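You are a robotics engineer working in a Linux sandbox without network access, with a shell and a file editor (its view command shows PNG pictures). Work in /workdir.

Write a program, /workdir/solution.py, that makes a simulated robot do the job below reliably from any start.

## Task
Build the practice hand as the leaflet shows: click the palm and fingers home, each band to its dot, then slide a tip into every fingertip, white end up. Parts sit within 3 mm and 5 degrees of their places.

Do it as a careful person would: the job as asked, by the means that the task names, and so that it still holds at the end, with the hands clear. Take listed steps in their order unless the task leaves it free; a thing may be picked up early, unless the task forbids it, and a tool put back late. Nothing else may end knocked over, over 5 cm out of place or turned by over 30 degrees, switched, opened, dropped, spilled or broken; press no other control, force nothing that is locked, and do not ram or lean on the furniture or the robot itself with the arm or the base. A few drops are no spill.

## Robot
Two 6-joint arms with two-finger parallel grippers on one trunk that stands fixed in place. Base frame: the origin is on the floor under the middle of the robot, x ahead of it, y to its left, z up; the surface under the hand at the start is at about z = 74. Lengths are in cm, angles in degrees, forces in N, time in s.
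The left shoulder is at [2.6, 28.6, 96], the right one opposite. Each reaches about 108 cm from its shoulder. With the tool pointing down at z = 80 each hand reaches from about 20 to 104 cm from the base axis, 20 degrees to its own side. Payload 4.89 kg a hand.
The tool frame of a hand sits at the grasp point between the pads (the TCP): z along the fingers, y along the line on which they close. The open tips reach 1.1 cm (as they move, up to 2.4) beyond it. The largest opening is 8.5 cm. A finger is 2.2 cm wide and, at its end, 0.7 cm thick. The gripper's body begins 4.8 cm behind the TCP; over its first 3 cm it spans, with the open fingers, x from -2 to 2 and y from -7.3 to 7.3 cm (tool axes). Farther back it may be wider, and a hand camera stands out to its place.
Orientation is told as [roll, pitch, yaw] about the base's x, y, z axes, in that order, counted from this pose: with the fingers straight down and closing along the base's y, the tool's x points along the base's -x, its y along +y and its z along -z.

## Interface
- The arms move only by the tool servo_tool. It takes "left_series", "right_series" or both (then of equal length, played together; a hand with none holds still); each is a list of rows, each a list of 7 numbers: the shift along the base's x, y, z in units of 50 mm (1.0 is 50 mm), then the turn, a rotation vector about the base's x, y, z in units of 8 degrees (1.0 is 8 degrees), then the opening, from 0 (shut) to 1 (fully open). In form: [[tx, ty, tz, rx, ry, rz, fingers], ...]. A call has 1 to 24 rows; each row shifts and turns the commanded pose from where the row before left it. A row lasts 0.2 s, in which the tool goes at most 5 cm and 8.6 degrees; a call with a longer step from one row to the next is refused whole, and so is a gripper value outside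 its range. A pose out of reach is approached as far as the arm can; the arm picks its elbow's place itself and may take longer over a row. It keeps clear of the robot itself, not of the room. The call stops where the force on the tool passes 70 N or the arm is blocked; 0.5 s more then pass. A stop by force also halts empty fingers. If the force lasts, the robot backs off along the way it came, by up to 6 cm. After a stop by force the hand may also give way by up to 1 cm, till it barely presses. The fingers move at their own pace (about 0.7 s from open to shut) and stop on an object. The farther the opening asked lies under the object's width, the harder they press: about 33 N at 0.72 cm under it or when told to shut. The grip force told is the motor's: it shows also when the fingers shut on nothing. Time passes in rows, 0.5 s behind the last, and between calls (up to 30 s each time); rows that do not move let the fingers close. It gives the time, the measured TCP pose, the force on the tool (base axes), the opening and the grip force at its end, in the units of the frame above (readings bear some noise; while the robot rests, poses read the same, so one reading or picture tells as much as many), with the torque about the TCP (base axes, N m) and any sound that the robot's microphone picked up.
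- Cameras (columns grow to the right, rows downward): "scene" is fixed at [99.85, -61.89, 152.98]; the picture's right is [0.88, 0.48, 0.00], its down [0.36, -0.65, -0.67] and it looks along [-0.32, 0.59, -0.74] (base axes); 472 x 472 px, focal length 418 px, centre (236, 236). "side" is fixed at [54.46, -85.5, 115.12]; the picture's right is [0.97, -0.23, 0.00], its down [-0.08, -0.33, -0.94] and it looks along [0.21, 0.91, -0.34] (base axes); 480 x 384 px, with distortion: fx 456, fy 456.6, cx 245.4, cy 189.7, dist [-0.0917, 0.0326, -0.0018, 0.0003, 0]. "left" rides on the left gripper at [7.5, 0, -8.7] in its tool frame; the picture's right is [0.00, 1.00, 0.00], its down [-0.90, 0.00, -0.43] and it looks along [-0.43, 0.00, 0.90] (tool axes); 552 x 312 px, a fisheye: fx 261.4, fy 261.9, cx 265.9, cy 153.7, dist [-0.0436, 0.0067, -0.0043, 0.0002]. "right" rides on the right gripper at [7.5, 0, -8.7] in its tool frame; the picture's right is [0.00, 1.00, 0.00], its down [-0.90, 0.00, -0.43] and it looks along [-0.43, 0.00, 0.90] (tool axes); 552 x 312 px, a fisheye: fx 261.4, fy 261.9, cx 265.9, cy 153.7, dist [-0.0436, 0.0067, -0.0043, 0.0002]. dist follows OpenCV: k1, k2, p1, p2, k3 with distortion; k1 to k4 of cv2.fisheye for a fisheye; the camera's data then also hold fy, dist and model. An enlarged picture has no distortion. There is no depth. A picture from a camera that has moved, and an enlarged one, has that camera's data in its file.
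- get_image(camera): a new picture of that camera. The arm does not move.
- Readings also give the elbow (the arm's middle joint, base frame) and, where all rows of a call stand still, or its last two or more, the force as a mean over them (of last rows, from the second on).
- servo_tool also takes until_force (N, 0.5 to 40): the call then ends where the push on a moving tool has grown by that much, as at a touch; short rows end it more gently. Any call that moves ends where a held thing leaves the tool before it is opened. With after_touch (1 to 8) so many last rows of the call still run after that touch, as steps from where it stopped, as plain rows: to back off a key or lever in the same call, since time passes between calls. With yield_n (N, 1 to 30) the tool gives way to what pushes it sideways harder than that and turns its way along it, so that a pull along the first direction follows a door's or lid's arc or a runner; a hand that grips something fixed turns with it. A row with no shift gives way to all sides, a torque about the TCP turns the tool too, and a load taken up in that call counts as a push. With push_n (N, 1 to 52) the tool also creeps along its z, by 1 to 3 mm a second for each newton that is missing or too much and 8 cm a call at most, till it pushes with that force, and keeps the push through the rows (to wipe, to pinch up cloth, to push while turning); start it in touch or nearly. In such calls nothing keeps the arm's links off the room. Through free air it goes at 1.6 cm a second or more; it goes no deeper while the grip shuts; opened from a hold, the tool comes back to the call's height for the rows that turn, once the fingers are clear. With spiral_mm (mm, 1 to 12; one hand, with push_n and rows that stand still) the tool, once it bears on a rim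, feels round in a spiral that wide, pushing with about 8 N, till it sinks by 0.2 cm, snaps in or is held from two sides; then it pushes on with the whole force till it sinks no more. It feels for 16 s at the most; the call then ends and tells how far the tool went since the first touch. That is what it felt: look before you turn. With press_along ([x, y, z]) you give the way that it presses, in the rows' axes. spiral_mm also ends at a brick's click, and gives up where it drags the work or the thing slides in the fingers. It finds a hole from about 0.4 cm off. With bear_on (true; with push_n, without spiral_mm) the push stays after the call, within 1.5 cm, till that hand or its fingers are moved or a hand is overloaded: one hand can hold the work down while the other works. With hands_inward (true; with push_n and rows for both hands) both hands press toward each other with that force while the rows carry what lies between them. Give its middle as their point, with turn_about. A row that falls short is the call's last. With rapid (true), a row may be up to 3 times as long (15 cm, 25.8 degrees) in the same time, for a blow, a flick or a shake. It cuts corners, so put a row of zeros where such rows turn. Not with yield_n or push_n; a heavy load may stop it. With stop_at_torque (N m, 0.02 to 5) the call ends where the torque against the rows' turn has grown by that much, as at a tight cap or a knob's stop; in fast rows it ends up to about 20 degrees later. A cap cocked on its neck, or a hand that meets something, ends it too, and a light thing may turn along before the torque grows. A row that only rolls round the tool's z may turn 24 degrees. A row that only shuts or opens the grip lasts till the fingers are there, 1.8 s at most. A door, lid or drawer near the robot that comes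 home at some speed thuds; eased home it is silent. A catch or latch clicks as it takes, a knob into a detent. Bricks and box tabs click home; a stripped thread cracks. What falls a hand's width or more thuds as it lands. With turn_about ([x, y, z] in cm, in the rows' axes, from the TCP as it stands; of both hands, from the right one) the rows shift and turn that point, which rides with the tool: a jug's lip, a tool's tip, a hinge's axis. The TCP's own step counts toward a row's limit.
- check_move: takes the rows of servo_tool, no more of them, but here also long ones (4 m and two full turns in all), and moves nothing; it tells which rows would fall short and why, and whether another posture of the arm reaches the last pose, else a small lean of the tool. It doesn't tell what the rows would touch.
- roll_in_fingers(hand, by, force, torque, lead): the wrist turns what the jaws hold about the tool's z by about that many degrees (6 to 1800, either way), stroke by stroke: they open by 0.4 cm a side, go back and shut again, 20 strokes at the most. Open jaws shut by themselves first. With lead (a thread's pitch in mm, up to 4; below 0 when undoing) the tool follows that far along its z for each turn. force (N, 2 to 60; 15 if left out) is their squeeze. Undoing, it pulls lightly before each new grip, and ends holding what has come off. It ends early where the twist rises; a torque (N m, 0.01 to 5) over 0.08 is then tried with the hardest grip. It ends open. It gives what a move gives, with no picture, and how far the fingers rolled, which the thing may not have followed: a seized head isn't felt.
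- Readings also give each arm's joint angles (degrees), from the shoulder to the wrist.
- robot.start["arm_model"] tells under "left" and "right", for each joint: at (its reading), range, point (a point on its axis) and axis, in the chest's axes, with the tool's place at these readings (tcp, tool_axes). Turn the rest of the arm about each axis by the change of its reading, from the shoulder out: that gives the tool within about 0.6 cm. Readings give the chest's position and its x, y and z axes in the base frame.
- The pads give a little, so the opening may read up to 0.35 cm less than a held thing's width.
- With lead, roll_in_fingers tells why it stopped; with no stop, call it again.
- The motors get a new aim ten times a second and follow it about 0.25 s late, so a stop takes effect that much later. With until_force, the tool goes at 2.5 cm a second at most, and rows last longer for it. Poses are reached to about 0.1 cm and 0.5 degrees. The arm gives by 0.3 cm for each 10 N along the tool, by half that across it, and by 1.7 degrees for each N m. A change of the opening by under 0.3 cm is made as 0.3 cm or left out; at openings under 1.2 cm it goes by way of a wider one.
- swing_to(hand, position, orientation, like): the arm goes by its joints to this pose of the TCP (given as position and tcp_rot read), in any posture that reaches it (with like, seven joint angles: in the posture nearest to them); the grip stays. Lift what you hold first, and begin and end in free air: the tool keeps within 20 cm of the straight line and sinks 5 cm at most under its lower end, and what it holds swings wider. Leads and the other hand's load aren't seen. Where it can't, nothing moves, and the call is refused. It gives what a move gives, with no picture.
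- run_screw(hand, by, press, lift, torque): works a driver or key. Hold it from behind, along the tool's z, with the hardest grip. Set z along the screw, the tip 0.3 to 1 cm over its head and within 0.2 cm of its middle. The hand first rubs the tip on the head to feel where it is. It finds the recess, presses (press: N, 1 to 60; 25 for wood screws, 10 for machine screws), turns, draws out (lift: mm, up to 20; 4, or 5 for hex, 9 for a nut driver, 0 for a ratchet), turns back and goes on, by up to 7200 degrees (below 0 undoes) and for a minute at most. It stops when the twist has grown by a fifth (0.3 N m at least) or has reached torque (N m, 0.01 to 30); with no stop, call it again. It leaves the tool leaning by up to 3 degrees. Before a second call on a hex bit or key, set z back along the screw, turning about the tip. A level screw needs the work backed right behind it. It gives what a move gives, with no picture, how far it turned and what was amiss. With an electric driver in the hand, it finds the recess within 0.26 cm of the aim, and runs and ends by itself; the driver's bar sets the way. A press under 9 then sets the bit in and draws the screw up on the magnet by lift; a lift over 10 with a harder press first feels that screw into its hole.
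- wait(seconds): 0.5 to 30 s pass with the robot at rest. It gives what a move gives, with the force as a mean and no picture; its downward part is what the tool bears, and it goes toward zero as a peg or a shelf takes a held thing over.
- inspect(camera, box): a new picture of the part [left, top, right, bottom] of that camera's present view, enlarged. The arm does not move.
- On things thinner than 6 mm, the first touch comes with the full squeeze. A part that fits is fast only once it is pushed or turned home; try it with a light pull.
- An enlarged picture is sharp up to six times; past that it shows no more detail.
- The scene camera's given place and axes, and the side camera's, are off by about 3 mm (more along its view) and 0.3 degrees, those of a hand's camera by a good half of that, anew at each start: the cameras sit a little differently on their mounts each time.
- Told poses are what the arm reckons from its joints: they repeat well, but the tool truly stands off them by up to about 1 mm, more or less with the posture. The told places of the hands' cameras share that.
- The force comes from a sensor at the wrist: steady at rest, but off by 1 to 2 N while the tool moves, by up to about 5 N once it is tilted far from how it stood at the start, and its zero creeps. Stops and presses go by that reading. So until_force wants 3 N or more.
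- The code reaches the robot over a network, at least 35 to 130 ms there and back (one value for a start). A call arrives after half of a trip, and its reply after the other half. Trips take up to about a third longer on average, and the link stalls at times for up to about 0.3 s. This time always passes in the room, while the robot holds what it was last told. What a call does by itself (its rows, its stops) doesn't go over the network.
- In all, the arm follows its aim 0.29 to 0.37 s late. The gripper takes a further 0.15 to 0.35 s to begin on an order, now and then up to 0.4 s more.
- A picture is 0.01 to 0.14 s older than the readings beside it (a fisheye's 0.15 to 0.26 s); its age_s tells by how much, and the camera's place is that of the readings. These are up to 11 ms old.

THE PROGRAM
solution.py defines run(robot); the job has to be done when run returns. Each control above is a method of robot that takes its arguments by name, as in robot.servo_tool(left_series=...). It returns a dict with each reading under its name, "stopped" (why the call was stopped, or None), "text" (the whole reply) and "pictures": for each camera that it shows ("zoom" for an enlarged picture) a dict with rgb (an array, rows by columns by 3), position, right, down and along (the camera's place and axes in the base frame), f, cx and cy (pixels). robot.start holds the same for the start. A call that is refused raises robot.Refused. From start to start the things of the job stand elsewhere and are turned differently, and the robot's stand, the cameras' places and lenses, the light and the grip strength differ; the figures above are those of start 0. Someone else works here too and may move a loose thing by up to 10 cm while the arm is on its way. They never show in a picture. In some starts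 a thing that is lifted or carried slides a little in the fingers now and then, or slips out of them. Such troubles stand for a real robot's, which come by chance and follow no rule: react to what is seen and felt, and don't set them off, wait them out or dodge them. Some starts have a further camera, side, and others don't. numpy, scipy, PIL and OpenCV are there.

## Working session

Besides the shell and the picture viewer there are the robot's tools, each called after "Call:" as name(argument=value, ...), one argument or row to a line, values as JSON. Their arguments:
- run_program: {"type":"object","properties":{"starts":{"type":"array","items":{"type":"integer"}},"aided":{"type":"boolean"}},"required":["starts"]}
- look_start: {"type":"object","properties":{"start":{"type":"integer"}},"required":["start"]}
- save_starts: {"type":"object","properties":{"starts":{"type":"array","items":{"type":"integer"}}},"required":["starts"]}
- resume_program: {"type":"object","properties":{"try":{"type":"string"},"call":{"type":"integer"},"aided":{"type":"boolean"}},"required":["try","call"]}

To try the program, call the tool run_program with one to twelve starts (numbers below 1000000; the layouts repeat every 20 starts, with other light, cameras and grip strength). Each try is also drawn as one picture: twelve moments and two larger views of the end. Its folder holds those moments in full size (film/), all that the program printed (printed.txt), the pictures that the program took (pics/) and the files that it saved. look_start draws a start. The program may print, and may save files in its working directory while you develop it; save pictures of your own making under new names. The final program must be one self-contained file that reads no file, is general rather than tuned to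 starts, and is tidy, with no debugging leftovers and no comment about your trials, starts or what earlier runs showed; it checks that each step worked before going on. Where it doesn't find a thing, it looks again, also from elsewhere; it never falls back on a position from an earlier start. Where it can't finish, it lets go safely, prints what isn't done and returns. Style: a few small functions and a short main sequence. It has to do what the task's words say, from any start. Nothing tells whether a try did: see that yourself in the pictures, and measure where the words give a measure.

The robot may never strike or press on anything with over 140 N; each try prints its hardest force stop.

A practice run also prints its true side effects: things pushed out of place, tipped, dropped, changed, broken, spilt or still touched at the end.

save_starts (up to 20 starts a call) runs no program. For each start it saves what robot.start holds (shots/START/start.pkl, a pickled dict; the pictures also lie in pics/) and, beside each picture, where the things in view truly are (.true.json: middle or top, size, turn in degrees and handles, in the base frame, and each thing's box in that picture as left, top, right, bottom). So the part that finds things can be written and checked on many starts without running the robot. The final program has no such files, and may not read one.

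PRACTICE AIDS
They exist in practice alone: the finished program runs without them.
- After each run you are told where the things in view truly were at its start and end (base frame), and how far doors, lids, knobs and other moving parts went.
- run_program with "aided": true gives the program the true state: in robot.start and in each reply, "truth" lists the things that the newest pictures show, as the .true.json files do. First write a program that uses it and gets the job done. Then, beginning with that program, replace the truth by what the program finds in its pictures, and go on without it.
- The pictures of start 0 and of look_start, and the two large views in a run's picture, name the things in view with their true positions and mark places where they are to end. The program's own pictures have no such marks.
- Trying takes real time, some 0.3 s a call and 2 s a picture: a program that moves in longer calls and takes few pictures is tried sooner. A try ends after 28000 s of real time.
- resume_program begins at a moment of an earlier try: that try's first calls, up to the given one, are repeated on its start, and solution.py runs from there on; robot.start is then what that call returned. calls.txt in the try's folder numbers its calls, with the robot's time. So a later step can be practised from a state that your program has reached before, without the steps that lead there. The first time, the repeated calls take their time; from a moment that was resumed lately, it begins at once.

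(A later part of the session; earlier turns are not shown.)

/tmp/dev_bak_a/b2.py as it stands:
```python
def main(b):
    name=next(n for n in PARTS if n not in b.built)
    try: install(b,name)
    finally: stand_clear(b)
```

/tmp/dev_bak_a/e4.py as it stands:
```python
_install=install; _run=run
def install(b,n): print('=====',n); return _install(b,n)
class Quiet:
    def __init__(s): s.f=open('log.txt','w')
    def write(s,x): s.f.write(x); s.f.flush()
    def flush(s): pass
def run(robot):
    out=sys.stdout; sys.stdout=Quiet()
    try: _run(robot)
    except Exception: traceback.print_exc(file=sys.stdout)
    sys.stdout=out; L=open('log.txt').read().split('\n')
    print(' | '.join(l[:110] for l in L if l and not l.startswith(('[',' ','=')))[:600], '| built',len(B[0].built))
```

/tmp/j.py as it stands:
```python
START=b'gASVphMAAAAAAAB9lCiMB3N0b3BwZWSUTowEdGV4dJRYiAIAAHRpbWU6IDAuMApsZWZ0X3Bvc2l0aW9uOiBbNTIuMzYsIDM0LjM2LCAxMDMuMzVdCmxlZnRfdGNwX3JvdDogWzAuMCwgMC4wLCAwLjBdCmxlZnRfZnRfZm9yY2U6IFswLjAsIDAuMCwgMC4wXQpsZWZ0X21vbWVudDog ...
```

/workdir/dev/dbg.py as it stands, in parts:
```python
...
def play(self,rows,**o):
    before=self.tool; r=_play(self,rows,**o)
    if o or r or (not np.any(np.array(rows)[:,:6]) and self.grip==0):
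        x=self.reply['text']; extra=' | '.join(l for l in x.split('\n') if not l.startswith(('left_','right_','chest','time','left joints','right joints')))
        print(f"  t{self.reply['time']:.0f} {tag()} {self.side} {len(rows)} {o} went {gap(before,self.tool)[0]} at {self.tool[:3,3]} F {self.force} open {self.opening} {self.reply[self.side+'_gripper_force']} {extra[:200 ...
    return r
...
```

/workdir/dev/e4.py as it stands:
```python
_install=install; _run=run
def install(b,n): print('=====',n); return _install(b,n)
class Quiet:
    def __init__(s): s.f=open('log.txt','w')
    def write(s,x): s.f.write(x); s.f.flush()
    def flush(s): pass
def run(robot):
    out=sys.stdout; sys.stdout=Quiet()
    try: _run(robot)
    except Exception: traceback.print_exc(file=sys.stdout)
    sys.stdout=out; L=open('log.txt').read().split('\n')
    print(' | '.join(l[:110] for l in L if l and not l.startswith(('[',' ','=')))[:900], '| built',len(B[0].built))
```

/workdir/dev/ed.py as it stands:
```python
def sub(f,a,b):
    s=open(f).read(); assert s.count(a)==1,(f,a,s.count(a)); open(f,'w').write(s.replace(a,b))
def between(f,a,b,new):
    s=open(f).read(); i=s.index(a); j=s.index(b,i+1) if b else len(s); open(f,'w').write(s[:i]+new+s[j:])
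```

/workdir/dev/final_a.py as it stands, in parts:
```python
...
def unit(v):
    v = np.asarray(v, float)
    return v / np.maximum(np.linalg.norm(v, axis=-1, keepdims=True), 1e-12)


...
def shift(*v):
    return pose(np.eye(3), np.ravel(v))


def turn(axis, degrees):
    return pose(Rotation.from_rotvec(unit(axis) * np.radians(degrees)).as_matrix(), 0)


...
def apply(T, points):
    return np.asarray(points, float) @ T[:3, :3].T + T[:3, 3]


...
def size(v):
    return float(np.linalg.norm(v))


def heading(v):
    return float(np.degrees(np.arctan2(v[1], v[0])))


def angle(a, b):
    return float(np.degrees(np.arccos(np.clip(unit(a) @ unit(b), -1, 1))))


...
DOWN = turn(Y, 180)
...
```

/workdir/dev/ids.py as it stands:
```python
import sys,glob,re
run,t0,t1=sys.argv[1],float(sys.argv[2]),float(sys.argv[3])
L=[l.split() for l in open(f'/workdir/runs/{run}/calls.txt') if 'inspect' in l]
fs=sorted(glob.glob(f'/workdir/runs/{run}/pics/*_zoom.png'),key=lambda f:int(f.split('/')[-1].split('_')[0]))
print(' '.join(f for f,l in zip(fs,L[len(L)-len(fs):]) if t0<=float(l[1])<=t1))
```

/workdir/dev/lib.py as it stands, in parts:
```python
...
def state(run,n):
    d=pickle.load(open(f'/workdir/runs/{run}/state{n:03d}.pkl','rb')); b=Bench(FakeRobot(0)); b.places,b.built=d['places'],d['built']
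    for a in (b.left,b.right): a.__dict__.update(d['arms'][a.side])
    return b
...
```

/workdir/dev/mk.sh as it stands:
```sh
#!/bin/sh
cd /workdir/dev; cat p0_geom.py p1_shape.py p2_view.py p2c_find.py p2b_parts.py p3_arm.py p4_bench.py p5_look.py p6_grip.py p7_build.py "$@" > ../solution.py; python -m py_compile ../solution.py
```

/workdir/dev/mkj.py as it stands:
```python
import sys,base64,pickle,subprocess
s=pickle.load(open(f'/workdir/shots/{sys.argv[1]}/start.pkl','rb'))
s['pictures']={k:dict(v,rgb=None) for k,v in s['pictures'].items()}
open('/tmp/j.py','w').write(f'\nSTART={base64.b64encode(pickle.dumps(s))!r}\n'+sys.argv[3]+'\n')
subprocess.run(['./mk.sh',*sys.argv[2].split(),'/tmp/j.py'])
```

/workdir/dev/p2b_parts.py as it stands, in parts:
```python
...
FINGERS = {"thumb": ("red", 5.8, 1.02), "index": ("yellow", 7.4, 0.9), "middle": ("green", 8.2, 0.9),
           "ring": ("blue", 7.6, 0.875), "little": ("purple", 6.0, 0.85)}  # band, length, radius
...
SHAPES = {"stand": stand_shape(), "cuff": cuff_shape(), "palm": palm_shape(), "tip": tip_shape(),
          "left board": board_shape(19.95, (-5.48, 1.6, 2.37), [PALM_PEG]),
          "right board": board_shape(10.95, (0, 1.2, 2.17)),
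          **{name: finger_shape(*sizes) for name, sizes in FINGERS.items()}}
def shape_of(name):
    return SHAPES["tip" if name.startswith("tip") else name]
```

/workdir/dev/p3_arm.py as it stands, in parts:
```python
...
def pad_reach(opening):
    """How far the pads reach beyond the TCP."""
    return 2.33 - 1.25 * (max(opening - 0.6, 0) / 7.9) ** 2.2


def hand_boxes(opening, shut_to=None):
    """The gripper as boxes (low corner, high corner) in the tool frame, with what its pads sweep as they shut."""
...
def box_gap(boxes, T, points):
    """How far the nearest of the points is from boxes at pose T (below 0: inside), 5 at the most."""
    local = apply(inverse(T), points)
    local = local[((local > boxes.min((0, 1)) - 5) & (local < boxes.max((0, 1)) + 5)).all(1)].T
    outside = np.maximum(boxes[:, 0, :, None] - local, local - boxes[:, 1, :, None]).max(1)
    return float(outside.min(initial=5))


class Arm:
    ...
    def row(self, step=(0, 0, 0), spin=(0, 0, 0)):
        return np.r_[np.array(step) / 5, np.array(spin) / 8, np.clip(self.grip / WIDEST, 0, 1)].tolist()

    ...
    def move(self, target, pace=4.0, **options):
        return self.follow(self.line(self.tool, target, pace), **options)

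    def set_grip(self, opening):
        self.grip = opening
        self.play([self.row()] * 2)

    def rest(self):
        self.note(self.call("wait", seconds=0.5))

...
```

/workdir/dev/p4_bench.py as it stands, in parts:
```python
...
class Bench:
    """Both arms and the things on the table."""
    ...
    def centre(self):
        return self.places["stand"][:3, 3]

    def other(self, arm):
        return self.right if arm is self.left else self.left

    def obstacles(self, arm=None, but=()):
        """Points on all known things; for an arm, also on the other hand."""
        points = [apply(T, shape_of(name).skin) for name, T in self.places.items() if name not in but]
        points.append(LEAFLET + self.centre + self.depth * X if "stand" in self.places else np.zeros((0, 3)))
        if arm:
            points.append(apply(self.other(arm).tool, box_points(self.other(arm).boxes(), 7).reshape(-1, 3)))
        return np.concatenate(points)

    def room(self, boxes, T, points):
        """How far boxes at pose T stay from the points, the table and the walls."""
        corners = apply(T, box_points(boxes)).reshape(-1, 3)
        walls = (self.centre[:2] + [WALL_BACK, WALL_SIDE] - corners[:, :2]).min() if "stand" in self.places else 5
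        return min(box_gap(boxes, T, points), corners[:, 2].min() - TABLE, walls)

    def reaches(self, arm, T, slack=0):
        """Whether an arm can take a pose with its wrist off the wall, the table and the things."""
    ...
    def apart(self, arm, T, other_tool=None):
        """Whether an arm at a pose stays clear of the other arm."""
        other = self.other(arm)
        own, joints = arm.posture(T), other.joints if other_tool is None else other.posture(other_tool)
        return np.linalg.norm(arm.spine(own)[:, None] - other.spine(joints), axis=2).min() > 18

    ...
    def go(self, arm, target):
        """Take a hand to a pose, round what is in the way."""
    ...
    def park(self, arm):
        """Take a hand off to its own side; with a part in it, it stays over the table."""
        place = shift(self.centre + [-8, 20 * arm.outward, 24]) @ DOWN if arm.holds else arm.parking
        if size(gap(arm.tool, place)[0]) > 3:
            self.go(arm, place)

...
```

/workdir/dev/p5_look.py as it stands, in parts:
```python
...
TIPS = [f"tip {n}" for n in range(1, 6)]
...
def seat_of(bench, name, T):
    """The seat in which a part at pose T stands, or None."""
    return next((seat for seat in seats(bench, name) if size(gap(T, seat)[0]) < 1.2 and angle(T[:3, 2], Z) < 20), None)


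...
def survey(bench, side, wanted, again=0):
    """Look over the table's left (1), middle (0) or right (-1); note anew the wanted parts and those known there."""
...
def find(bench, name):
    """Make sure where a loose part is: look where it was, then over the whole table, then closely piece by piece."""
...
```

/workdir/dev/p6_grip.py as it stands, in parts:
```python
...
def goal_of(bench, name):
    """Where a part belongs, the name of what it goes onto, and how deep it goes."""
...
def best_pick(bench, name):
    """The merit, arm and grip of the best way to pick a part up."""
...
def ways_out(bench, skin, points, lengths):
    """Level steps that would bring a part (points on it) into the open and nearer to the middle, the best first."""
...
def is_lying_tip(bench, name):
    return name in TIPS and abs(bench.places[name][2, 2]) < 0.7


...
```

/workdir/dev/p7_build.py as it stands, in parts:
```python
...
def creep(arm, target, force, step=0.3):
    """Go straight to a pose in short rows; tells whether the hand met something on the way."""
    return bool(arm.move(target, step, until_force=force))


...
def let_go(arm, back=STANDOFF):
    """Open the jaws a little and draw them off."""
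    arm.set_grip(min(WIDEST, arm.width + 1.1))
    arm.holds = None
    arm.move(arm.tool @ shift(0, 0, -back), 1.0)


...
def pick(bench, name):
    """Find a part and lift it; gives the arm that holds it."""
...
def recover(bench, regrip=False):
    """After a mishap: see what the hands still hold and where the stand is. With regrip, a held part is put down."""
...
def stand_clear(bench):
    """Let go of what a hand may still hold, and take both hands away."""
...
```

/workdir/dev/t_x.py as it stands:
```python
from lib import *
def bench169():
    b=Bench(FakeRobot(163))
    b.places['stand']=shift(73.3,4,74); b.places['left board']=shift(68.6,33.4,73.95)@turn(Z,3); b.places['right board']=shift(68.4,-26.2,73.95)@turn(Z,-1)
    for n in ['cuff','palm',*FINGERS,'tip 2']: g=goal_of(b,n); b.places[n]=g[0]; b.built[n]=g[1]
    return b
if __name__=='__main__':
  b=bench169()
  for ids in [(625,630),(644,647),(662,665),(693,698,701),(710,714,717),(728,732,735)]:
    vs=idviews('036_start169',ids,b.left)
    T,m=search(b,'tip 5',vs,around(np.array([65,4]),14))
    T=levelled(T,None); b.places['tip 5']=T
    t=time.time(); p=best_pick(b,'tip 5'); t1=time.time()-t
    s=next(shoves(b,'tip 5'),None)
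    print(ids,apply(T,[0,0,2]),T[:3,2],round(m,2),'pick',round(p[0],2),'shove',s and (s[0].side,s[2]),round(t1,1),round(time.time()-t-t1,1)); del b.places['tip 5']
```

```bash
cd /workdir/dev; cp p6_grip.py /tmp/p6_v4a.py; python - <<'E'
from ed import *
between('p6_grip.py','def shoves(bench, name):',None,'''def contacts(bench, name, steps):
    """Poses of the shut hand, each with a step, that would move a part. The hand drags a lying tip by its top.
    It pushes anything else from behind: low down, or failing that at its highest point."""
    place, shape, boxes = bench.places[name], shape_of(name), hand_boxes(0)
    skin, drag = apply(place, shape.skin), is_lying_tip(bench, name)
    if drag:
        top = apply(place, 2 * Z) + (0.1 + 0.45 * abs(place[2, 1])) * Z
        spots = [top + off * unit(np.cross(Z, place[:3, 2])) for off in (0, 0.35, -0.35)]
    else:
        spots = [[*skin.mean(0)[:2], (skin[:, 2].mean() + skin[:, 2].min()) / 2], skin[skin[:, 2].argmax()] - 0.6 * Z]
    for spot, step, lean, aside, yaw in itertools.product(spots, steps, (0, 30, 45), (0, 1, -1), range(0, 360, 30)):
        spot = spot + aside * (place[:3, 2] if drag else shape.radius / 4 * np.cross(Z, unit(step)))
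        T = shift(spot) @ turn(Z, heading(step) + yaw) @ turn(Y, lean) @ DOWN
        T = T @ shift(1.1 * (lean > 0), 0, -pad_reach(0))
        while not drag and box_gap(boxes, T, skin) < 0.3:
            T = shift(-0.4 * unit(step)) @ T
        if drag or box_gap(boxes[[0, 4]], shift(step / 2) @ T, skin) <= 0:  # the pads get to it
            yield T, step


def shoves(bench, name):
    """Ways (arm, pose of the shut hand, step) to shove a part into the open, the best first."""
    skin, points = apply(bench.places[name], shape_of(name).skin), bench.obstacles(but=[name])
    points, drag = points[np.linalg.norm(points - skin[0], axis=1) < 35], is_lying_tip(bench, name)
    arms = (bench.left, bench.right) if skin[:, 1].mean() > bench.centre[1] - 8 else (bench.right, bench.left)
    for T, step in contacts(bench, name, ways_out(bench, skin, points, (1, 2) if drag else (2, 4, 6))):
        stops = [T, shift(0, 0, 3) @ T, shift(step / 2) @ T, shift(step) @ T]
        if all(bench.room(hand_boxes(0), stop, points) > (0.05 if drag else 0.15) for stop in stops):
            yield from ((arm, T, step) for arm in arms if all(bench.reaches(arm, stop) for stop in stops)
                        and bench.apart(arm, T, bench.other(arm).parking))
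''')
E
awk 'length>120' p[0-7]*.py
cat > t_aa.py <<'E'
from lib import *
b=state('057_start261',95); place=b.places['tip 5']
t=time.time(); s=next(shoves(b,'tip 5'),None); print(time.time()-t, s and (s[0].side,s[2],s[1]))
E
time python t_aa.py
cat > t_y.py <<'E'
from t_x import *
from multiprocessing import Pool
def job(a):
    r,bear,yaw=a; b=bench169()
    for n in ['tip 1','tip 3','tip 4']: g=goal_of(b,n); b.places[n]=g[0]; b.built[n]=g[1]
    c=b.centre+turn(Z,180+bear)[:3,0]*r; c[2]=75.68 if r<6 else 74.015
    T=shift(c)@turn(Z,yaw+bear)@turn(Y,90)@shift(0,0,-2); b.places['tip 5']=T
    if r>6 and np.linalg.norm((apply(T,SHAPES['tip'].corners)-b.centre)[:,:2],axis=1).min()<6.2: return '.'
    if r<6 and box_gap(np.array([[[-.09,-.55,0],[.09,.55,4]]]),T,apply(b.places['cuff'],SHAPES['cuff'].skin))<0: return '.'
    m=best_pick(b,'tip 5')[0]
    return 'P' if m>0.2 else 'p' if m>-9 else 's' if next(shoves(b,'tip 5'),None) else 'X'
with Pool(2) as p:
  for r in (3.7,4.7,6.85,8.3):
    print(r,' '.join(''.join(p.map(job,[(r,bear,yaw) for yaw in (0,45,90)])) for bear in (-135,-90,-45,0,45,90,135,180)),flush=True)
E
time OMP_NUM_THREADS=1 timeout 560 python t_y.py
```

```text
36.45828461647034 ('left', array([-1.932, -0.518,  0.   ]), array([[-0.966,  0.259,  0.   , 65.891],
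       [ 0.259,  0.966, -0.   ,  7.724],
       [-0.   ,  0.   , -1.   , 76.555],
       [ 0.   ,  0.   ,  0.   ,  1.   ]]))
3.7 ..s ..X ..s ..s ..s ..X ..s ..s
Still running in the background as job /tmp/bash_jobs.1000/7963e4a057ad (pid 13418).
real	0m36.853s
user	0m31.231s
sys	0m5.766s
```

```bash
kill -- -$(cat /tmp/bash_jobs.1000/7963e4a057ad/pid) 2>/dev/null; cd /workdir/dev; python - <<'E'
from ed import *
between('p6_grip.py','def contacts(bench, name, steps):',None,'''def shut_hand(point, bearing, lean):
    """The pose of a shut hand, leaning so, whose pads have their lowest edge at a point."""
    return shift(point) @ turn(Z, bearing) @ turn(Y, lean) @ DOWN @ shift(1.1 * (lean > 0), 0, -pad_reach(0))


def drags(place, steps, free):
    """Free poses of the shut hand on top of a lying tip, each with a step."""
    top, along = apply(place, 2 * Z) + (0.1 + 0.45 * abs(place[2, 1])) * Z, place[:3, 2]
    for across in (0, 0.35, -0.35):
        poses = [shut_hand(top + across * unit(np.cross(Z, along)) + off * along, bearing, lean)
                 for lean in (0, 30, 45) for off in (0, 1, -1) for bearing in range(0, 360, 15)]
        yield from ((T, step) for step, T in itertools.product(steps, filter(free, poses)))


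def pushes(skin, radius, steps):
    """Poses of the shut hand behind a part (points on it), each with a step: low down, or else at its highest point."""
    boxes, middle = hand_boxes(0), skin.mean(0)
    spots = middle - 0.5 * (middle[2] - skin[:, 2].min()) * Z, skin[skin[:, 2].argmax()] - 0.6 * Z
    for spot, step, lean, aside, yaw in itertools.product(spots, steps, (0, 30, 45), (0, 1, -1), range(0, 360, 30)):
        T = shut_hand(spot + aside * radius / 4 * np.cross(Z, unit(step)), heading(step) + yaw, lean)
        while box_gap(boxes, T, skin) < 0.3:
            T = shift(-0.4 * unit(step)) @ T
        if box_gap(boxes[[0, 4]], shift(step / 2) @ T, skin) <= 0:  # the pads get to it
            yield T, step


def shoves(bench, name):
    """Ways (arm, pose of the shut hand, step) to shove a part into the open, the best first."""
    place, shape, points = bench.places[name], shape_of(name), bench.obstacles(but=[name])
    skin, drag = apply(place, shape.skin), is_lying_tip(bench, name)
    points = points[np.linalg.norm(points - skin[0], axis=1) < 35]

    def free(T):
        return bench.room(hand_boxes(0), T, points) > (0.05 if drag else 0.15)

    arms = (bench.left, bench.right) if skin[:, 1].mean() > bench.centre[1] - 8 else (bench.right, bench.left)
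    steps = ways_out(bench, skin, points, (1, 2) if drag else (2, 4, 6))
    for T, step in drags(place, steps, free) if drag else pushes(skin, shape.radius, steps):
        stops = [shift(step) @ T, shift(step / 2) @ T, T, shift(0, 0, 3) @ T]
        if all(map(free, stops)):
            yield from ((arm, T, step) for arm in arms if all(bench.reaches(arm, stop) for stop in stops)
                        and bench.apart(arm, T, bench.other(arm).parking))
''')
E
awk 'length>120' p[0-7]*.py; time python t_aa.py; time OMP_NUM_THREADS=1 timeout 500 python t_y.py
```

```text
3.3847005367279053 ('left', array([-1.932, -0.518,  0.   ]), array([[-1.   ,  0.   ,  0.   , 65.891],
       [ 0.   ,  1.   ,  0.   ,  7.724],
       [-0.   ,  0.   , -1.   , 76.555],
       [ 0.   ,  0.   ,  0.   ,  1.   ]]))
3.7 ..s ..X ..s ..s ..s ..X ..s ..s
4.7 Pss .PX PPs PPs PPs .Ps Pss sPs
6.85 ..X ..X ..X ..X ..X ..X ..X ..X
8.3 PPs PPs PPs PPs PPs PPs Pss sss
real	0m3.947s
user	0m3.466s
sys	0m0.554s

real	3m53.974s
user	4m10.216s
sys	0m36.275s
```

```bash
cd /workdir/dev; python - <<'E'
from ed import *
sub('p6_grip.py','''    for across in (0, 0.35, -0.35):
        poses = [shut_hand(top + across * unit(np.cross(Z, along)) + off * along, bearing, lean)
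                 for lean in (0, 30, 45) for off in (0, 1, -1) for bearing in range(0, 360, 15)]
''','''    for across in (0, 0.35, -0.35, 0.7, -0.7):
        leans = (0, 30, 45) if abs(across) < 0.5 else (0,)  # a level pad need not have its middle on the tip
        poses = [shut_hand(top + across * unit(np.cross(Z, along)) + off * along, bearing, lean)
                 for lean in leans for off in (0, 1, -1) for bearing in range(0, 360, 15)]
''')
E
sed -i 's/for r in (3.7,4.7,6.85,8.3)/for r in (3.7,4.7,6.8)/' t_y.py; time OMP_NUM_THREADS=1 timeout 500 python t_y.py; cat mkres.py; cat b2.py; python ids.py 057_start261 1560 1700
```

```text
3.7 ..s ..X ..s ..s ..s ..X ..s ..s
4.7 Pss .PX PPs PPs PPs .Ps Pss sPs
6.8 ..X ..X ..X ..s ..X ..X ..X ..X
"""mkres.py RUN STATE body.py : dev build that restores a saved Bench and runs body's main(bench)"""
import sys,base64,pickle,subprocess,glob
run,n,body=sys.argv[1:4]
f=sorted(glob.glob(f'/workdir/runs/{run}/state*.pkl'))[-1] if n=='last' else f'/workdir/runs/{run}/state{int(n):03d}.pkl'
open('/tmp/res.py','w').write(f'''
import base64
STATE=pickle.loads(base64.b64decode({base64.b64encode(open(f,'rb').read())!r}))
def _run(robot):
    b=Bench.__new__(Bench); B.append(b); b.places,b.built,b.depth=STATE['places'],STATE['built'],STATE.get('depth',18.)
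    for side in ('left','right'):
        a=Arm.__new__(Arm); a.__dict__.update(STATE['arms'][side]); a.robot=robot; setattr(b,side,a)
        a.lens=robot.get_image(camera=side)['pictures'][side]; a.rest()
    main(b)
''')
subprocess.run(['./mk.sh','dbg.py','e4.py','/tmp/res.py',body]); print(f)
def main(b):
    name=next(n for n in ["cuff",*PARTS] if n not in b.built)
    try: install(b,name)
    finally: stand_clear(b)
/workdir/runs/057_start261/pics/860_zoom.png /workdir/runs/057_start261/pics/863_zoom.png /workdir/runs/057_start261/pics/866_zoom.png /workdir/runs/057_start261/pics/867_zoom.png /workdir/runs/057_start261/pics/868_zoom.png /workdir/runs/057_start261/pics/872_zoom.png /workdir/runs/057_start261/pics/876_zoom.png /workdir/runs/057_start261/pics/880_zoom.png /workdir/runs/057_start261/pics/890_zoom.png /workdir/runs/057_start261/pics/894_zoom.png /workdir/runs/057_start261/pics/897_zoom.png /workdir/runs/057_start261/pics/902_zoom.png /workdir/runs/057_start261/pics/905_zoom.png
real	3m19.065s
user	3m11.312s
sys	0m31.845s
```

```bash
cd /workdir/dev; cat > t_ab.py <<'E'
from t_x import *
from multiprocessing import Pool
def job(a):
    r,bear=a; b=bench169()
    for n in ['tip 1','tip 3','tip 4']: g=goal_of(b,n); b.places[n]=g[0]; b.built[n]=g[1]
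    c=b.centre+turn(Z,180+bear)[:3,0]*r; c[2]=75.68 if r<6 else 74.015
    place=shift(c)@turn(Z,90+bear)@turn(Y,90)@shift(0,0,-2); points=b.obstacles(); points=points[np.linalg.norm(points-c,axis=1)<35]
    out=unit((c-b.centre)*[1,1,0]); res=[]
    for lean,roll in [(0,0),(45,0),(60,0),(20,90),(35,90),(45,45)]:
        k=[]
        for across in (0,0.3,0.45):
            m=0
            for at in (1,2,3):
                for y in range(0,360,15):
                    R=turn(Z,y)@turn(Y,lean)@turn(Z,roll)@DOWN
                    cc=np.array([[x,yy,pad_reach(0)] for x in (-1.1,1.1) for yy in (-.7,.7)]); z=apply(R,cc)[:,2]; low=cc[z<z.min()+1e-6].mean(0)
                    T=shift(apply(place,[0,0,at])+0.1*Z+across*out)@R@shift(-low)
                    if b.room(hand_boxes(0),T,points)>0.05: m+=any(b.reaches(a,T) for a in (b.left,b.right))
            k.append(m)
        res.append(f'{lean},{roll}:{k}')
    return f'{r} {bear} '+' '.join(res)
with Pool(2) as p:
    for s in p.imap(job,[(r,bear) for r in (6.8,) for bear in (-135,-90,-45,0,45,90,135,180)]+[(3.7,-90),(3.7,90),(4.7,-90)]): print(s,flush=True)
E
time OMP_NUM_THREADS=1 timeout 500 python t_ab.py
```

```text
6.8 -135 0,0:[0, 0, 0] 45,0:[0, 0, 0] 60,0:[0, 3, 8] 20,90:[0, 0, 0] 35,90:[0, 0, 0] 45,45:[0, 0, 0]
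6.8 -90 0,0:[0, 0, 0] 45,0:[0, 0, 0] 60,0:[0, 8, 13] 20,90:[0, 0, 0] 35,90:[0, 0, 0] 45,45:[0, 0, 1]
6.8 -45 0,0:[0, 0, 0] 45,0:[0, 0, 0] 60,0:[0, 5, 9] 20,90:[0, 0, 0] 35,90:[0, 0, 0] 45,45:[0, 0, 4]
6.8 0 0,0:[0, 0, 0] 45,0:[0, 0, 0] 60,0:[0, 0, 8] 20,90:[0, 0, 0] 35,90:[0, 0, 0] 45,45:[0, 0, 3]
6.8 45 0,0:[0, 0, 0] 45,0:[0, 0, 0] 60,0:[0, 7, 13] 20,90:[0, 0, 0] 35,90:[0, 0, 0] 45,45:[0, 0, 0]
6.8 90 0,0:[0, 0, 0] 45,0:[0, 0, 0] 60,0:[0, 7, 13] 20,90:[0, 0, 0] 35,90:[0, 0, 0] 45,45:[0, 0, 1]
6.8 135 0,0:[0, 0, 0] 45,0:[0, 0, 0] 60,0:[0, 2, 7] 20,90:[0, 0, 0] 35,90:[0, 0, 0] 45,45:[0, 0, 0]
6.8 180 0,0:[0, 0, 0] 45,0:[0, 0, 0] 60,0:[0, 0, 0] 20,90:[0, 0, 0] 35,90:[0, 0, 0] 45,45:[0, 0, 1]
3.7 -90 0,0:[0, 0, 0] 45,0:[0, 0, 0] 60,0:[0, 2, 10] 20,90:[0, 0, 0] 35,90:[0, 0, 0] 45,45:[0, 0, 0]
3.7 90 0,0:[0, 0, 0] 45,0:[0, 0, 0] 60,0:[0, 1, 10] 20,90:[0, 0, 0] 35,90:[0, 0, 0] 45,45:[0, 0, 0]
4.7 -90 0,0:[0, 0, 0] 45,0:[3, 4, 4] 60,0:[20, 20, 20] 20,90:[0, 0, 0] 35,90:[0, 0, 0] 45,45:[0, 0, 0]
real	1m8.014s
user	1m38.694s
sys	0m24.273s
```

```bash
cd /workdir/dev; python - <<'E'
from ed import *
between('p6_grip.py','    for across in (0, 0.35, -0.35, 0.7, -0.7):','        yield from ((T, step) for step, T','''    for across in (0, 0.4, -0.4):
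        poses = [shut_hand(top + across * unit(np.cross(Z, along)) + off * along, bearing, lean)
                 for lean in (0, 30, 45, 60) for off in (0, 1, -1) for bearing in range(0, 360, 15)]
''')
E
sed -n 168,215p p6_grip.py; time python t_aa.py; awk '$2>1600 && $2<1720' ../runs/057_start261/calls.txt; (OMP_NUM_THREADS=1 timeout 500 python t_y.py)
```

```text
def is_lying_tip(bench, name):
    return name in TIPS and abs(bench.places[name][2, 2]) < 0.7


def shut_hand(point, bearing, lean):
    """The pose of a shut hand, leaning so, whose pads have their lowest edge at a point."""
    return shift(point) @ turn(Z, bearing) @ turn(Y, lean) @ DOWN @ shift(1.1 * (lean > 0), 0, -pad_reach(0))


def drags(place, steps, free):
    """Free poses of the shut hand on top of a lying tip, each with a step."""
    top, along = apply(place, 2 * Z) + (0.1 + 0.45 * abs(place[2, 1])) * Z, place[:3, 2]
    for across in (0, 0.4, -0.4):
        poses = [shut_hand(top + across * unit(np.cross(Z, along)) + off * along, bearing, lean)
                 for lean in (0, 30, 45, 60) for off in (0, 1, -1) for bearing in range(0, 360, 15)]
        yield from ((T, step) for step, T in itertools.product(steps, filter(free, poses)))


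def pushes(skin, radius, steps):
    """Poses of the shut hand behind a part (points on it), each with a step: low down, or else at its highest point."""
    boxes, middle = hand_boxes(0), skin.mean(0)
    spots = middle - 0.5 * (middle[2] - skin[:, 2].min()) * Z, skin[skin[:, 2].argmax()] - 0.6 * Z
    for spot, step, lean, aside, yaw in itertools.product(spots, steps, (0, 30, 45), (0, 1, -1), range(0, 360, 30)):
        T = shut_hand(spot + aside * radius / 4 * np.cross(Z, unit(step)), heading(step) + yaw, lean)
        while box_gap(boxes, T, skin) < 0.3:
            T = shift(-0.4 * unit(step)) @ T
        if box_gap(boxes[[0, 4]], shift(step / 2) @ T, skin) <= 0:  # the pads get to it
            yield T, step


def shoves(bench, name):
    """Ways (arm, pose of the shut hand, step) to shove a part into the open, the best first."""
    place, shape, points = bench.places[name], shape_of(name), bench.obstacles(but=[name])
    skin, drag = apply(place, shape.skin), is_lying_tip(bench, name)
    points = points[np.linalg.norm(points - skin[0], axis=1) < 35]

    def free(T):
        return bench.room(hand_boxes(0), T, points) > (0.05 if drag else 0.15)

    arms = (bench.left, bench.right) if skin[:, 1].mean() > bench.centre[1] - 8 else (bench.right, bench.left)
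    steps = ways_out(bench, skin, points, (1, 2) if drag else (2, 4, 6))
    for T, step in drags(place, steps, free) if drag else pushes(skin, shape.radius, steps):
        stops = [shift(step) @ T, shift(step / 2) @ T, T, shift(0, 0, 3) @ T]
        if all(map(free, stops)):
            yield from ((arm, T, step) for arm in arms if all(bench.reaches(arm, stop) for stop in stops)
                        and bench.apart(arm, T, bench.other(arm).parking))
2.4061293601989746 ('right', array([-1.932, -0.518,  0.   ]), array([[ 0.354, -0.707,  0.612, 65.171],
       [-0.354, -0.707, -0.612,  8.907],
       [ 0.866,  0.   , -0.5  , 76.343],
       [ 0.   ,  0.   ,  0.   ,  1.   ]]))
815 1603.7 s servo_tool
816 1604.8 s wait
817 1604.9 s inspect
818 1609.5 s servo_tool
819 1616.3 s servo_tool
820 1619.4 s servo_tool
821 1624.8 s servo_tool
822 1630.1 s servo_tool
823 1631.8 s servo_tool
824 1638.2 s servo_tool
825 1639.2 s servo_tool
826 1640.3 s wait
827 1640.4 s inspect
828 1646.8 s servo_tool
829 1649.3 s servo_tool
830 1650.4 s wait
831 1650.5 s inspect
832 1656.5 s servo_tool
833 1657.6 s wait
834 1657.8 s inspect
835 1690.9 s servo_tool
836 1693.7 s servo_tool
837 1694.8 s wait
838 1694.9 s inspect
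839 1698.3 s servo_tool
840 1699.4 s wait
841 1699.5 s inspect
842 1708.0 s servo_tool
843 1709.0 s wait
844 1709.2 s inspect
845 1715.0 s servo_tool
846 1717.0 s servo_tool
847 1718.1 s wait
848 1718.2 s inspect
3.7 ..s ..X ..s ..s ..s ..s ..s ..s
4.7 Pss .PX PPs PPs PPs .Ps Pss sPs
6.8 ..s ..s ..s ..s ..s ..s ..s ..X
real	0m2.813s
user	0m2.536s
sys	0m0.452s
```

```bash
cd /workdir/dev; python mkres.py 057_start261 95 b2.py
```

```text
/workdir/runs/057_start261/state095.pkl
```

Call:
resume_program(
  try="057_start261",
  call=834,
)

```text
start 261: the program ran to its end; ended at 1861 s after 120 calls; force stops 0; side effects: none; picture: runs/058_start261/film.png
truly, at the start (base frame, cm): hand stand middle [73.3, 9.0, 77.1], turned -90.0 degrees; gold wrist cuff middle [81.3, 33.6, 75.5], turned -116.0 degrees; long french tip middle [72.4, -10.8, 77.0], turned -86.0 degrees; long french tip middle [72.7, -15.8, 77.0], turned -86.0 degrees; long french tip middle [73.2, -20.8, 77.0], turned -86.0 degrees; long french tip middle [73.5, -25.8, 77.0], turned -86.0 degrees; long french tip middle [73.7, -30.8, 77.0], turned -86.0 degrees; practice palm middle [79.9, 48.1, 76.3], turned 44.0 degrees; practice thumb middle [61.3, 54.3, 75.0], turned 157.0 degrees; index finger middle [63.8, 28.2, 79.4], turned -90.0 degrees; middle finger middle [63.8, 33.2, 79.8], turned -90.0 degrees; ring finger middle [63.8, 48.2, 79.5], turned -90.0 degrees; little finger middle [63.8, 38.2, 78.7], turned -90.0 degrees; left practice hand parts board middle [69.3, 38.2, 75.3], turned -90.0 degrees; right practice hand parts board middle [73.1, -20.8, 75.1], turned -86.0 degrees
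truly, at the end (base frame, cm): hand stand middle [73.3, 9.0, 77.1], turned -90.0 degrees; gold wrist cuff middle [73.4, 9.0, 76.7], turned -91.0 degrees; long french tip middle [72.4, -10.8, 77.0], turned -86.0 degrees; long french tip middle [72.8, -15.8, 77.0], turned -86.0 degrees; long french tip middle [73.3, -20.7, 77.0], turned -86.0 degrees; long french tip middle [73.1, 10.1, 95.5], turned -90.0 degrees; long french tip middle [73.0, -20.3, 78.1], turned -88.0 degrees; practice palm middle [73.3, 10.3, 82.7], turned -90.0 degrees; practice thumb middle [73.4, 14.8, 85.2], turned -90.0 degrees; index finger middle [73.4, 12.3, 90.6], turned -90.0 degrees; middle finger middle [73.3, 10.1, 91.0], turned -91.0 degrees; ring finger middle [73.3, 7.9, 90.7], turned -91.0 degrees; little finger middle [73.3, 5.7, 89.9], turned -91.0 degrees; left practice hand parts board middle [69.3, 38.2, 75.3], turned -90.0 degrees
tip 5: it does not go in | built 12
```

```bash
cd /workdir/dev; cat > j4.py <<'E'

import base64
def where(b,n):
    T=b.places[n]; c=apply(T,[0,0,2])-b.centre
    print('AT',n,c.round(2),'r',round(size(c[:2]),2),'axis',T[:3,2].round(2),'gap',round(np.linalg.norm((apply(T,SHAPES['tip'].corners)-b.centre)[:,:2],axis=1).min()-6.2,2))
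    return c
_shoves=shoves
def shoves(b,n):
    for arm,T,step in _shoves(b,n):
        where(b,n); print('SHOVE',arm.side,'lean',round(angle(T[:3,2],-Z)),'step',step.round(1)); yield arm,T,step
def _run(robot):
    s = pickle.loads(base64.b64decode(START)); s['pictures']={k:dict(v,rgb=np.zeros((312,552,3),np.uint8)) for k,v in s['pictures'].items()}
    class R: start = s
    b=Bench(R)
    for a in (b.left,b.right): a.robot=robot; a.rest(); a.grip=a.opening
    b.places['stand']=shift(73.3,9,73.95); b.places['left board']=shift(69.3,38.2,73.95)
    for n in ('cuff','palm',*FINGERS): b.places[n]=goal_of(b,n)[0]; b.built[n]=goal_of(b,n)[1]
    b.park(b.right); survey(b,-1,TIPS); survey(b,1,[])
    for bear in (-40,10):
      n=next(n for n in TIPS if n not in b.built and n in b.places and seat_of(b,n,b.places[n]) is not None and abs(b.places[n][1,3]+20.5)>2)
      try:
        arm=pick(b,n); out=turn(Z,180-bear)[:3,0]
        b.go(arm,shift(b.centre+10.5*out+7.5*Z)@turn(Z,90-bear if bear>0 else -90-bear)@turn(Y,25)@DOWN if False else shift(b.centre+10.5*out+7*Z)@turn(Z,-bear)@DOWN)
        b.places[n]=arm.tool@arm.in_hand; let_go(arm)
      except Trouble as t: print(t); recover(b)
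      try:
        for k in range(5):
            find(b,n); c=where(b,n); T=b.places[n]
            if size(c[:2])<7.1 or not is_lying_tip(b,n): break
            arm=b.right; b.park(b.left); arm.set_grip(0); out=unit(c*[1,1,0])
            far=max((apply(T,[0,0,z]) for z in (1,2,3)),key=lambda p:size((p-b.centre)[:2]))
            H=shut_hand(far+0.3*out+0.1*Z,heading(out)+180,0)
            step=-out*min(4,size((far-b.centre)[:2])+0.3-7.45)
            b.go(arm,shift(0,0,3)@H); creep(arm,shift(0,0,-.4)@H,3,0.15)
            arm.play([arm.row()] * 3 + [arm.row(step / 20)] * 20, push_n=3, press_along=[0, 0, -1])
            b.places[n]=shift(step*0.8)@T; arm.move(shift(3*Z)@arm.tool,1.0)
      except Trouble as t: print(t); recover(b)
      install(b,n)
    stand_clear(b)
E
python mkj.py 261 "dbg.py e4.py j4.py" ""
```

```text
(no output)
```

Call:
resume_program(
  try="055_start261",
  call=405,
)

```text
start 261: the program ran to its end; ended at 1357 s after 266 calls; force stops 0; side effects: none; picture: runs/059_start261/film.png
truly, at the start (base frame, cm): hand stand middle [73.3, 9.0, 77.1], turned -90.0 degrees; gold wrist cuff middle [81.3, 33.6, 75.5], turned -116.0 degrees; long french tip middle [72.4, -10.8, 77.0], turned -86.0 degrees; long french tip middle [72.7, -15.8, 77.0], turned -86.0 degrees; long french tip middle [73.2, -20.8, 77.0], turned -86.0 degrees; long french tip middle [73.5, -25.8, 77.0], turned -86.0 degrees; long french tip middle [73.7, -30.8, 77.0], turned -86.0 degrees; practice palm middle [79.9, 48.1, 76.3], turned 44.0 degrees; practice thumb middle [61.3, 54.3, 75.0], turned 157.0 degrees; index finger middle [63.8, 28.2, 79.4], turned -90.0 degrees; middle finger middle [63.8, 33.2, 79.8], turned -90.0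 degrees; ring finger middle [63.8, 48.2, 79.5], turned -90.0 degrees; little finger middle [63.8, 38.2, 78.7], turned -90.0 degrees; left practice hand parts board middle [69.3, 38.2, 75.3], turned -90.0 degrees; right practice hand parts board middle [73.1, -20.8, 75.1], turned -86.0 degrees
truly, at the end (base frame, cm): hand stand middle [73.3, 9.0, 77.1], turned -90.0 degrees; gold wrist cuff middle [73.3, 9.0, 76.7], turned -90.0 degrees; long french tip middle [68.4, -6.4, 74.1], turned -79.0 degrees; long french tip middle [73.0, 5.7, 93.3], turned -90.0 degrees; long french tip middle [73.1, -20.8, 77.0], turned -85.0 degrees; long french tip middle [73.0, 14.8, 88.5], turned -90.0 degrees; long french tip middle [69.3, -20.8, 74.9], turned -85.0 degrees; practice palm middle [73.3, 10.3, 82.7], turned -90.0 degrees; practice thumb middle [73.3, 14.8, 85.2], turned -90.0 degrees; index finger middle [73.3, 12.3, 90.6], turned -89.0 degrees; middle finger middle [73.3, 10.1, 91.0], turned -90.0 degrees; ring finger middle [73.3, 7.9, 90.7], turned -91.0 degrees; little finger middle [73.3, 5.7, 89.9], turned -90.0 degrees; left practice hand parts board middle [69.3, 38.2, 75.3], turned -90.0 degrees
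AT tip 1 [-8.72 -5.02  0.16] r 10.06 axis [-0.61  0.8   0.01] gap 3.25 | AT tip 1 [-6.37 -3.55  0.18] r 7.29 axis [-0.61  0.79  0.01] gap 0.49 | AT tip 1 [-6.03 -3.38  0.15] r 6.91 axis [-0.62  0.79  0.01] gap 0.12 | AT tip 1 [-6.04 -3.37  0.14] r 6.92 axis [-0.62  0.79  0.01] gap 0.12 | SHOVE left lean 60 step [-1.7 -1.   0. ] | the right hand did not get to its place (stopped in row 11 (right hand): the held thing left the tool; the com | AT tip 2 [ -0.63 -24.63   2.97] r 24.64 axis [-0.01 -0.    1.  ] gap 17.89 | built 9
```

```bash
cd /workdir; grep -v "sideways\|settle" runs/059_start261/log.txt | cut -c1-230 | head -70
```

```text
[1] pick/examine merit 0.69 moved [-0.07 -0.01 -0.03] [-0.13  1.94 -0.2 ] []
  t886 pick/take/creep right 12 {'until_force': 5} went [ 0.03 -0.04 -3.63] at [ 73.48 -25.25  80.05] F [1.  0.5 0.7] open 1.29 0.0 
  t887 pick/take right 2 {} went [-0.01  0.    0.  ] at [ 73.47 -25.25  80.05] F [0.9 0.6 0.4] open 0.19 28.8 
[3] pick/lift merit 0.80 moved [0.14 0.07 0.08] [-0.04  0.28  0.1 ] [0.19]
[4] examine merit 0.09 moved [-0.02 -0.05  0.03] [-5.7   2.79 -1.36] []
[5] examine merit 0.22 moved [-0.34 -0.33 -0.33] [  3.76 -10.63  -9.59] []
[6] examine merit 0.85 moved [ 0.04  0.17 -0.38] [ 0.42  0.71 -4.75] []
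[7] examine merit 0.85 moved [ 0. -0.  0.] [0.05 0.71 0.17] []
AT tip 1 [-8.72 -5.02  0.16] r 10.06 axis [-0.61  0.8   0.01] gap 3.25
  t934  right 2 {} went [0.01 0.   0.  ] at [ 45.02 -42.01 103.04] F [0.6 0.7 0.8] open 0.0 28.1 
  t943 creep right 23 {'until_force': 3} went [ 0.05 -0.03 -2.98] at [63.8   4.59 76.54] F [0.7 0.1 1.5] open 0.0 24.5 stopped in row 23 (right hand): FORCE's line, as far along as the tool got
  t948  right 23 {'push_n': 3, 'press_along': [0, 0, -1]} went [2.55 1.62 0.  ] at [66.35  6.21 76.54] F [-0.6 -0.2  2.9] open 0.0 25.0 
[8] examine merit 0.74 moved [0.21 0.24 0.02] [ 1.15 -1.42  0.67] []
AT tip 1 [-6.37 -3.55  0.18] r 7.29 axis [-0.61  0.79  0.01] gap 0.49
  t977  right 2 {} went [0.03 0.01 0.01] at [ 45.07 -41.97 103.03] F [0.8 0.1 0.6] open 0.0 28.3 
  t987 creep right 23 {'until_force': 3} went [ 0.    0.02 -3.04] at [66.    6.11 76.53] F [0.3 0.4 1.1] open 0.0 24.7 stopped in row 22 (right hand): FORCE's line, as far along as the tool got
  t992  right 23 {'push_n': 3, 'press_along': [0, 0, -1]} went [0.34 0.15 0.01] at [66.34  6.26 76.54] F [0.8 0.3 1. ] open 0.0 24.7 
[9] examine merit 0.83 moved [ 0.09  0.03 -0.03] [ 0.44 -0.73  0.15] []
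AT tip 1 [-6.03 -3.38  0.15] r 6.91 axis [-0.62  0.79  0.01] gap 0.12
===== tip 1
[10] pick/examine merit 0.83 moved [-0.01  0.01 -0.01] [ 0.47 -0.62  0.05] []
AT tip 1 [-6.04 -3.37  0.14] r 6.92 axis [-0.62  0.79  0.01] gap 0.12
SHOVE left lean 60 step [-1.7 -1.   0. ]
  t1041 pick/shove left 2 {} went [0. 0. 0.] at [68.18  5.91 91.67] F [-0.5  0.2  0.2] open 0.0 28.0 
  t1056 pick/shove/creep left 23 {'until_force': 3} went [ 0.02  0.01 -2.95] at [65.64  5.43 76.35] F [ 0.7 -1.9 -0.4] open 0.0 24.8 stopped in row 23 (left hand): FORCE's line, as far along as the tool got
  t1061 pick/shove left 23 {'push_n': 3, 'press_along': [0, 0, -1]} went [-1.76 -1.01 -0.02] at [63.88  4.42 76.33] F [ 2.2 -0.8  2.9] open 0.0 25.2 
[11] pick/examine merit 0.13 moved [-0.2  -0.09  0.01] [-2.71  3.73  0.08] []
[12] pick/examine merit 0.03 moved [0.3  0.29 0.26] [ 11.36 -14.8   -0.3 ] []
[13] pick/examine merit 0.86 moved [-0.15  0.26 -0.39] [ 0.59  0.55 -3.97] []
[14] pick/examine merit 0.86 moved [-0. -0. -0.] [ 0.02 -0.01  0.  ] []
  t1104 pick/take/creep right 12 {'until_force': 5} went [ 1.12 -1.36 -2.58] at [65.89  4.47 76.58] F [0.1 0.4 1.7] open 1.6 0.2 stopped in row 12 (right hand): FORCE's line, as far along as the tool got
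  t1137 hand_over/take/creep left 12 {'until_force': 5} went [-0.07 -3.13 -1.68] at [59.34  7.15 82.61] F [-0.6 -0.9  0.1] open 2.2 0.1 
  t1165 hand_over/take/creep right 12 {'until_force': 5} went [-0.2   2.02 -2.89] at [59.06  2.15 84.4 ] F [ 2.1 -0.2 -0.3] open 1.29 0.1 
  t1166 hand_over/take right 2 {} went [-0.01 -0.04 -0.02] at [59.05  2.11 84.38] F [ 1.7 -2.2 -0.6] open 0.19 28.1 
  t1197 insert/creep right 20 {'until_force': 4} went [ 5.8  -0.07 -0.59] at [72.64 15.33 93.12] F [0.1 0.2 0.5] open 0.19 28.3 
  t1202 insert right 15 {'until_force': 4} went [ 0.41 -0.12 -1.08] at [73.05 15.22 92.04] F [ 0.5 -0.2  0.4] open 0.19 28.8 stopped in row 15 (right hand): FORCE's line, as far along as the tool got
  t1205 insert/push right 8 {'push_n': 5, 'press_along': [0, 0, -1]} went [-0.02 -0.04 -0.49] at [73.03 15.18 91.55] F [ 0.1 -0.1  4.6] open 0.19 28.7 
[36] check_built merit 0.69 moved [ 0.02  0.04 -0.01] [ 0.13 -0.11 -2.08] []
[37] pick/examine merit 0.53 moved [-0.07 -0.02  0.14] [ 0.81  0.61 -0.24] []
[38] pick/examine merit 0.65 moved [ 0.17 -0.03 -0.09] [ 1.03  1.72 -0.79] []
[39] pick/examine merit 0.67 moved [ 0.05  0.04 -0.05] [-0.1   1.57 -1.23] []
[40] pick/examine merit 0.65 moved [-0.03  0.    0.01] [0.1  1.7  0.91] []
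  t1240 pick/take/creep right 12 {'until_force': 5} went [-0.01  0.16 -3.44] at [ 72.39 -11.03  80.15] F [0.3 0.4 0.8] open 1.29 0.1 
  t1242 pick/take right 2 {} went [0.01 0.01 0.  ] at [ 72.4  -11.02  80.15] F [0.9 0.4 0.5] open 0.19 28.8 
[42] pick/lift merit 0.81 moved [-0.13  0.15  0.06] [0.01 0.24 0.49] [0.19]
  t1250  right 42 {} went [-1.93  4.34  5.84] at [70.45 -6.69 89.97] F [0.3 0.3 0.7] open 0.0 28.3 heard: thud | stopped in row 11 (right hand): the held thing left the tool; the commanded pose is now the measured one
the right hand did not get to its place (stopped in row 11 (right hand): the held thing left the tool; the commanded pose is now the measured one)
[43] recover/follow_stand merit 0.64 moved [ 0.08 -0.05  0.01] [0. 0. 0.] []
[44] recover/follow_stand merit 0.43 moved [-0.02  0.05  0.01] [ 0.    0.   -0.26] []
[45] examine merit 0.67 moved [ 0.04 -0.03 -0.06] [ 0.59 -0.   -0.39] []
AT tip 2 [ -0.63 -24.63   2.97] r 24.64 axis [-0.01 -0.    1.  ] gap 17.89
===== tip 2
[46] pick/examine merit 0.67 moved [ 0.02  0.   -0.04] [-0.03  1.76 -0.45] []
  t1316 pick/take/creep right 12 {'until_force': 5} went [ 0.09 -0.01 -3.47] at [ 72.53 -16.15  80.11] F [0.5 0.4 0.6] open 1.29 0.0 
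  t1318 pick/take right 2 {} went [0.   0.01 0.01] at [ 72.53 -16.14  80.12] F [1.5 0.6 1.2] open 0.19 29.1 
[48] pick/lift merit 0.90 moved [-0.31 -0.1   0.02] [-0.    0.24  0.65] [0.19]
  t1338 insert/creep right 20 {'until_force': 4} went [ 5.87 -0.03 -0.66] at [72.88  5.14 97.78] F [0.2 0.7 0.6] open 0.19 28.6 
  t1343 insert right 12 {'until_force': 4} went [ 0.11  0.06 -1.21] at [72.98  5.21 96.58] F [0.9 0.6 1.1] open 0.19 28.4 
  t1345 insert/push right 8 {'push_n': 5, 'press_along': [0, 0, -1]} went [ 0.    0.03 -0.24] at [72.98  5.24 96.34] F [0.2 0.1 4.3] open 0.19 28.7 
[59] check_built merit 0.63 moved [-0.01  0.03 -0.01] [-0.42 -0.26 -0.65] []
```

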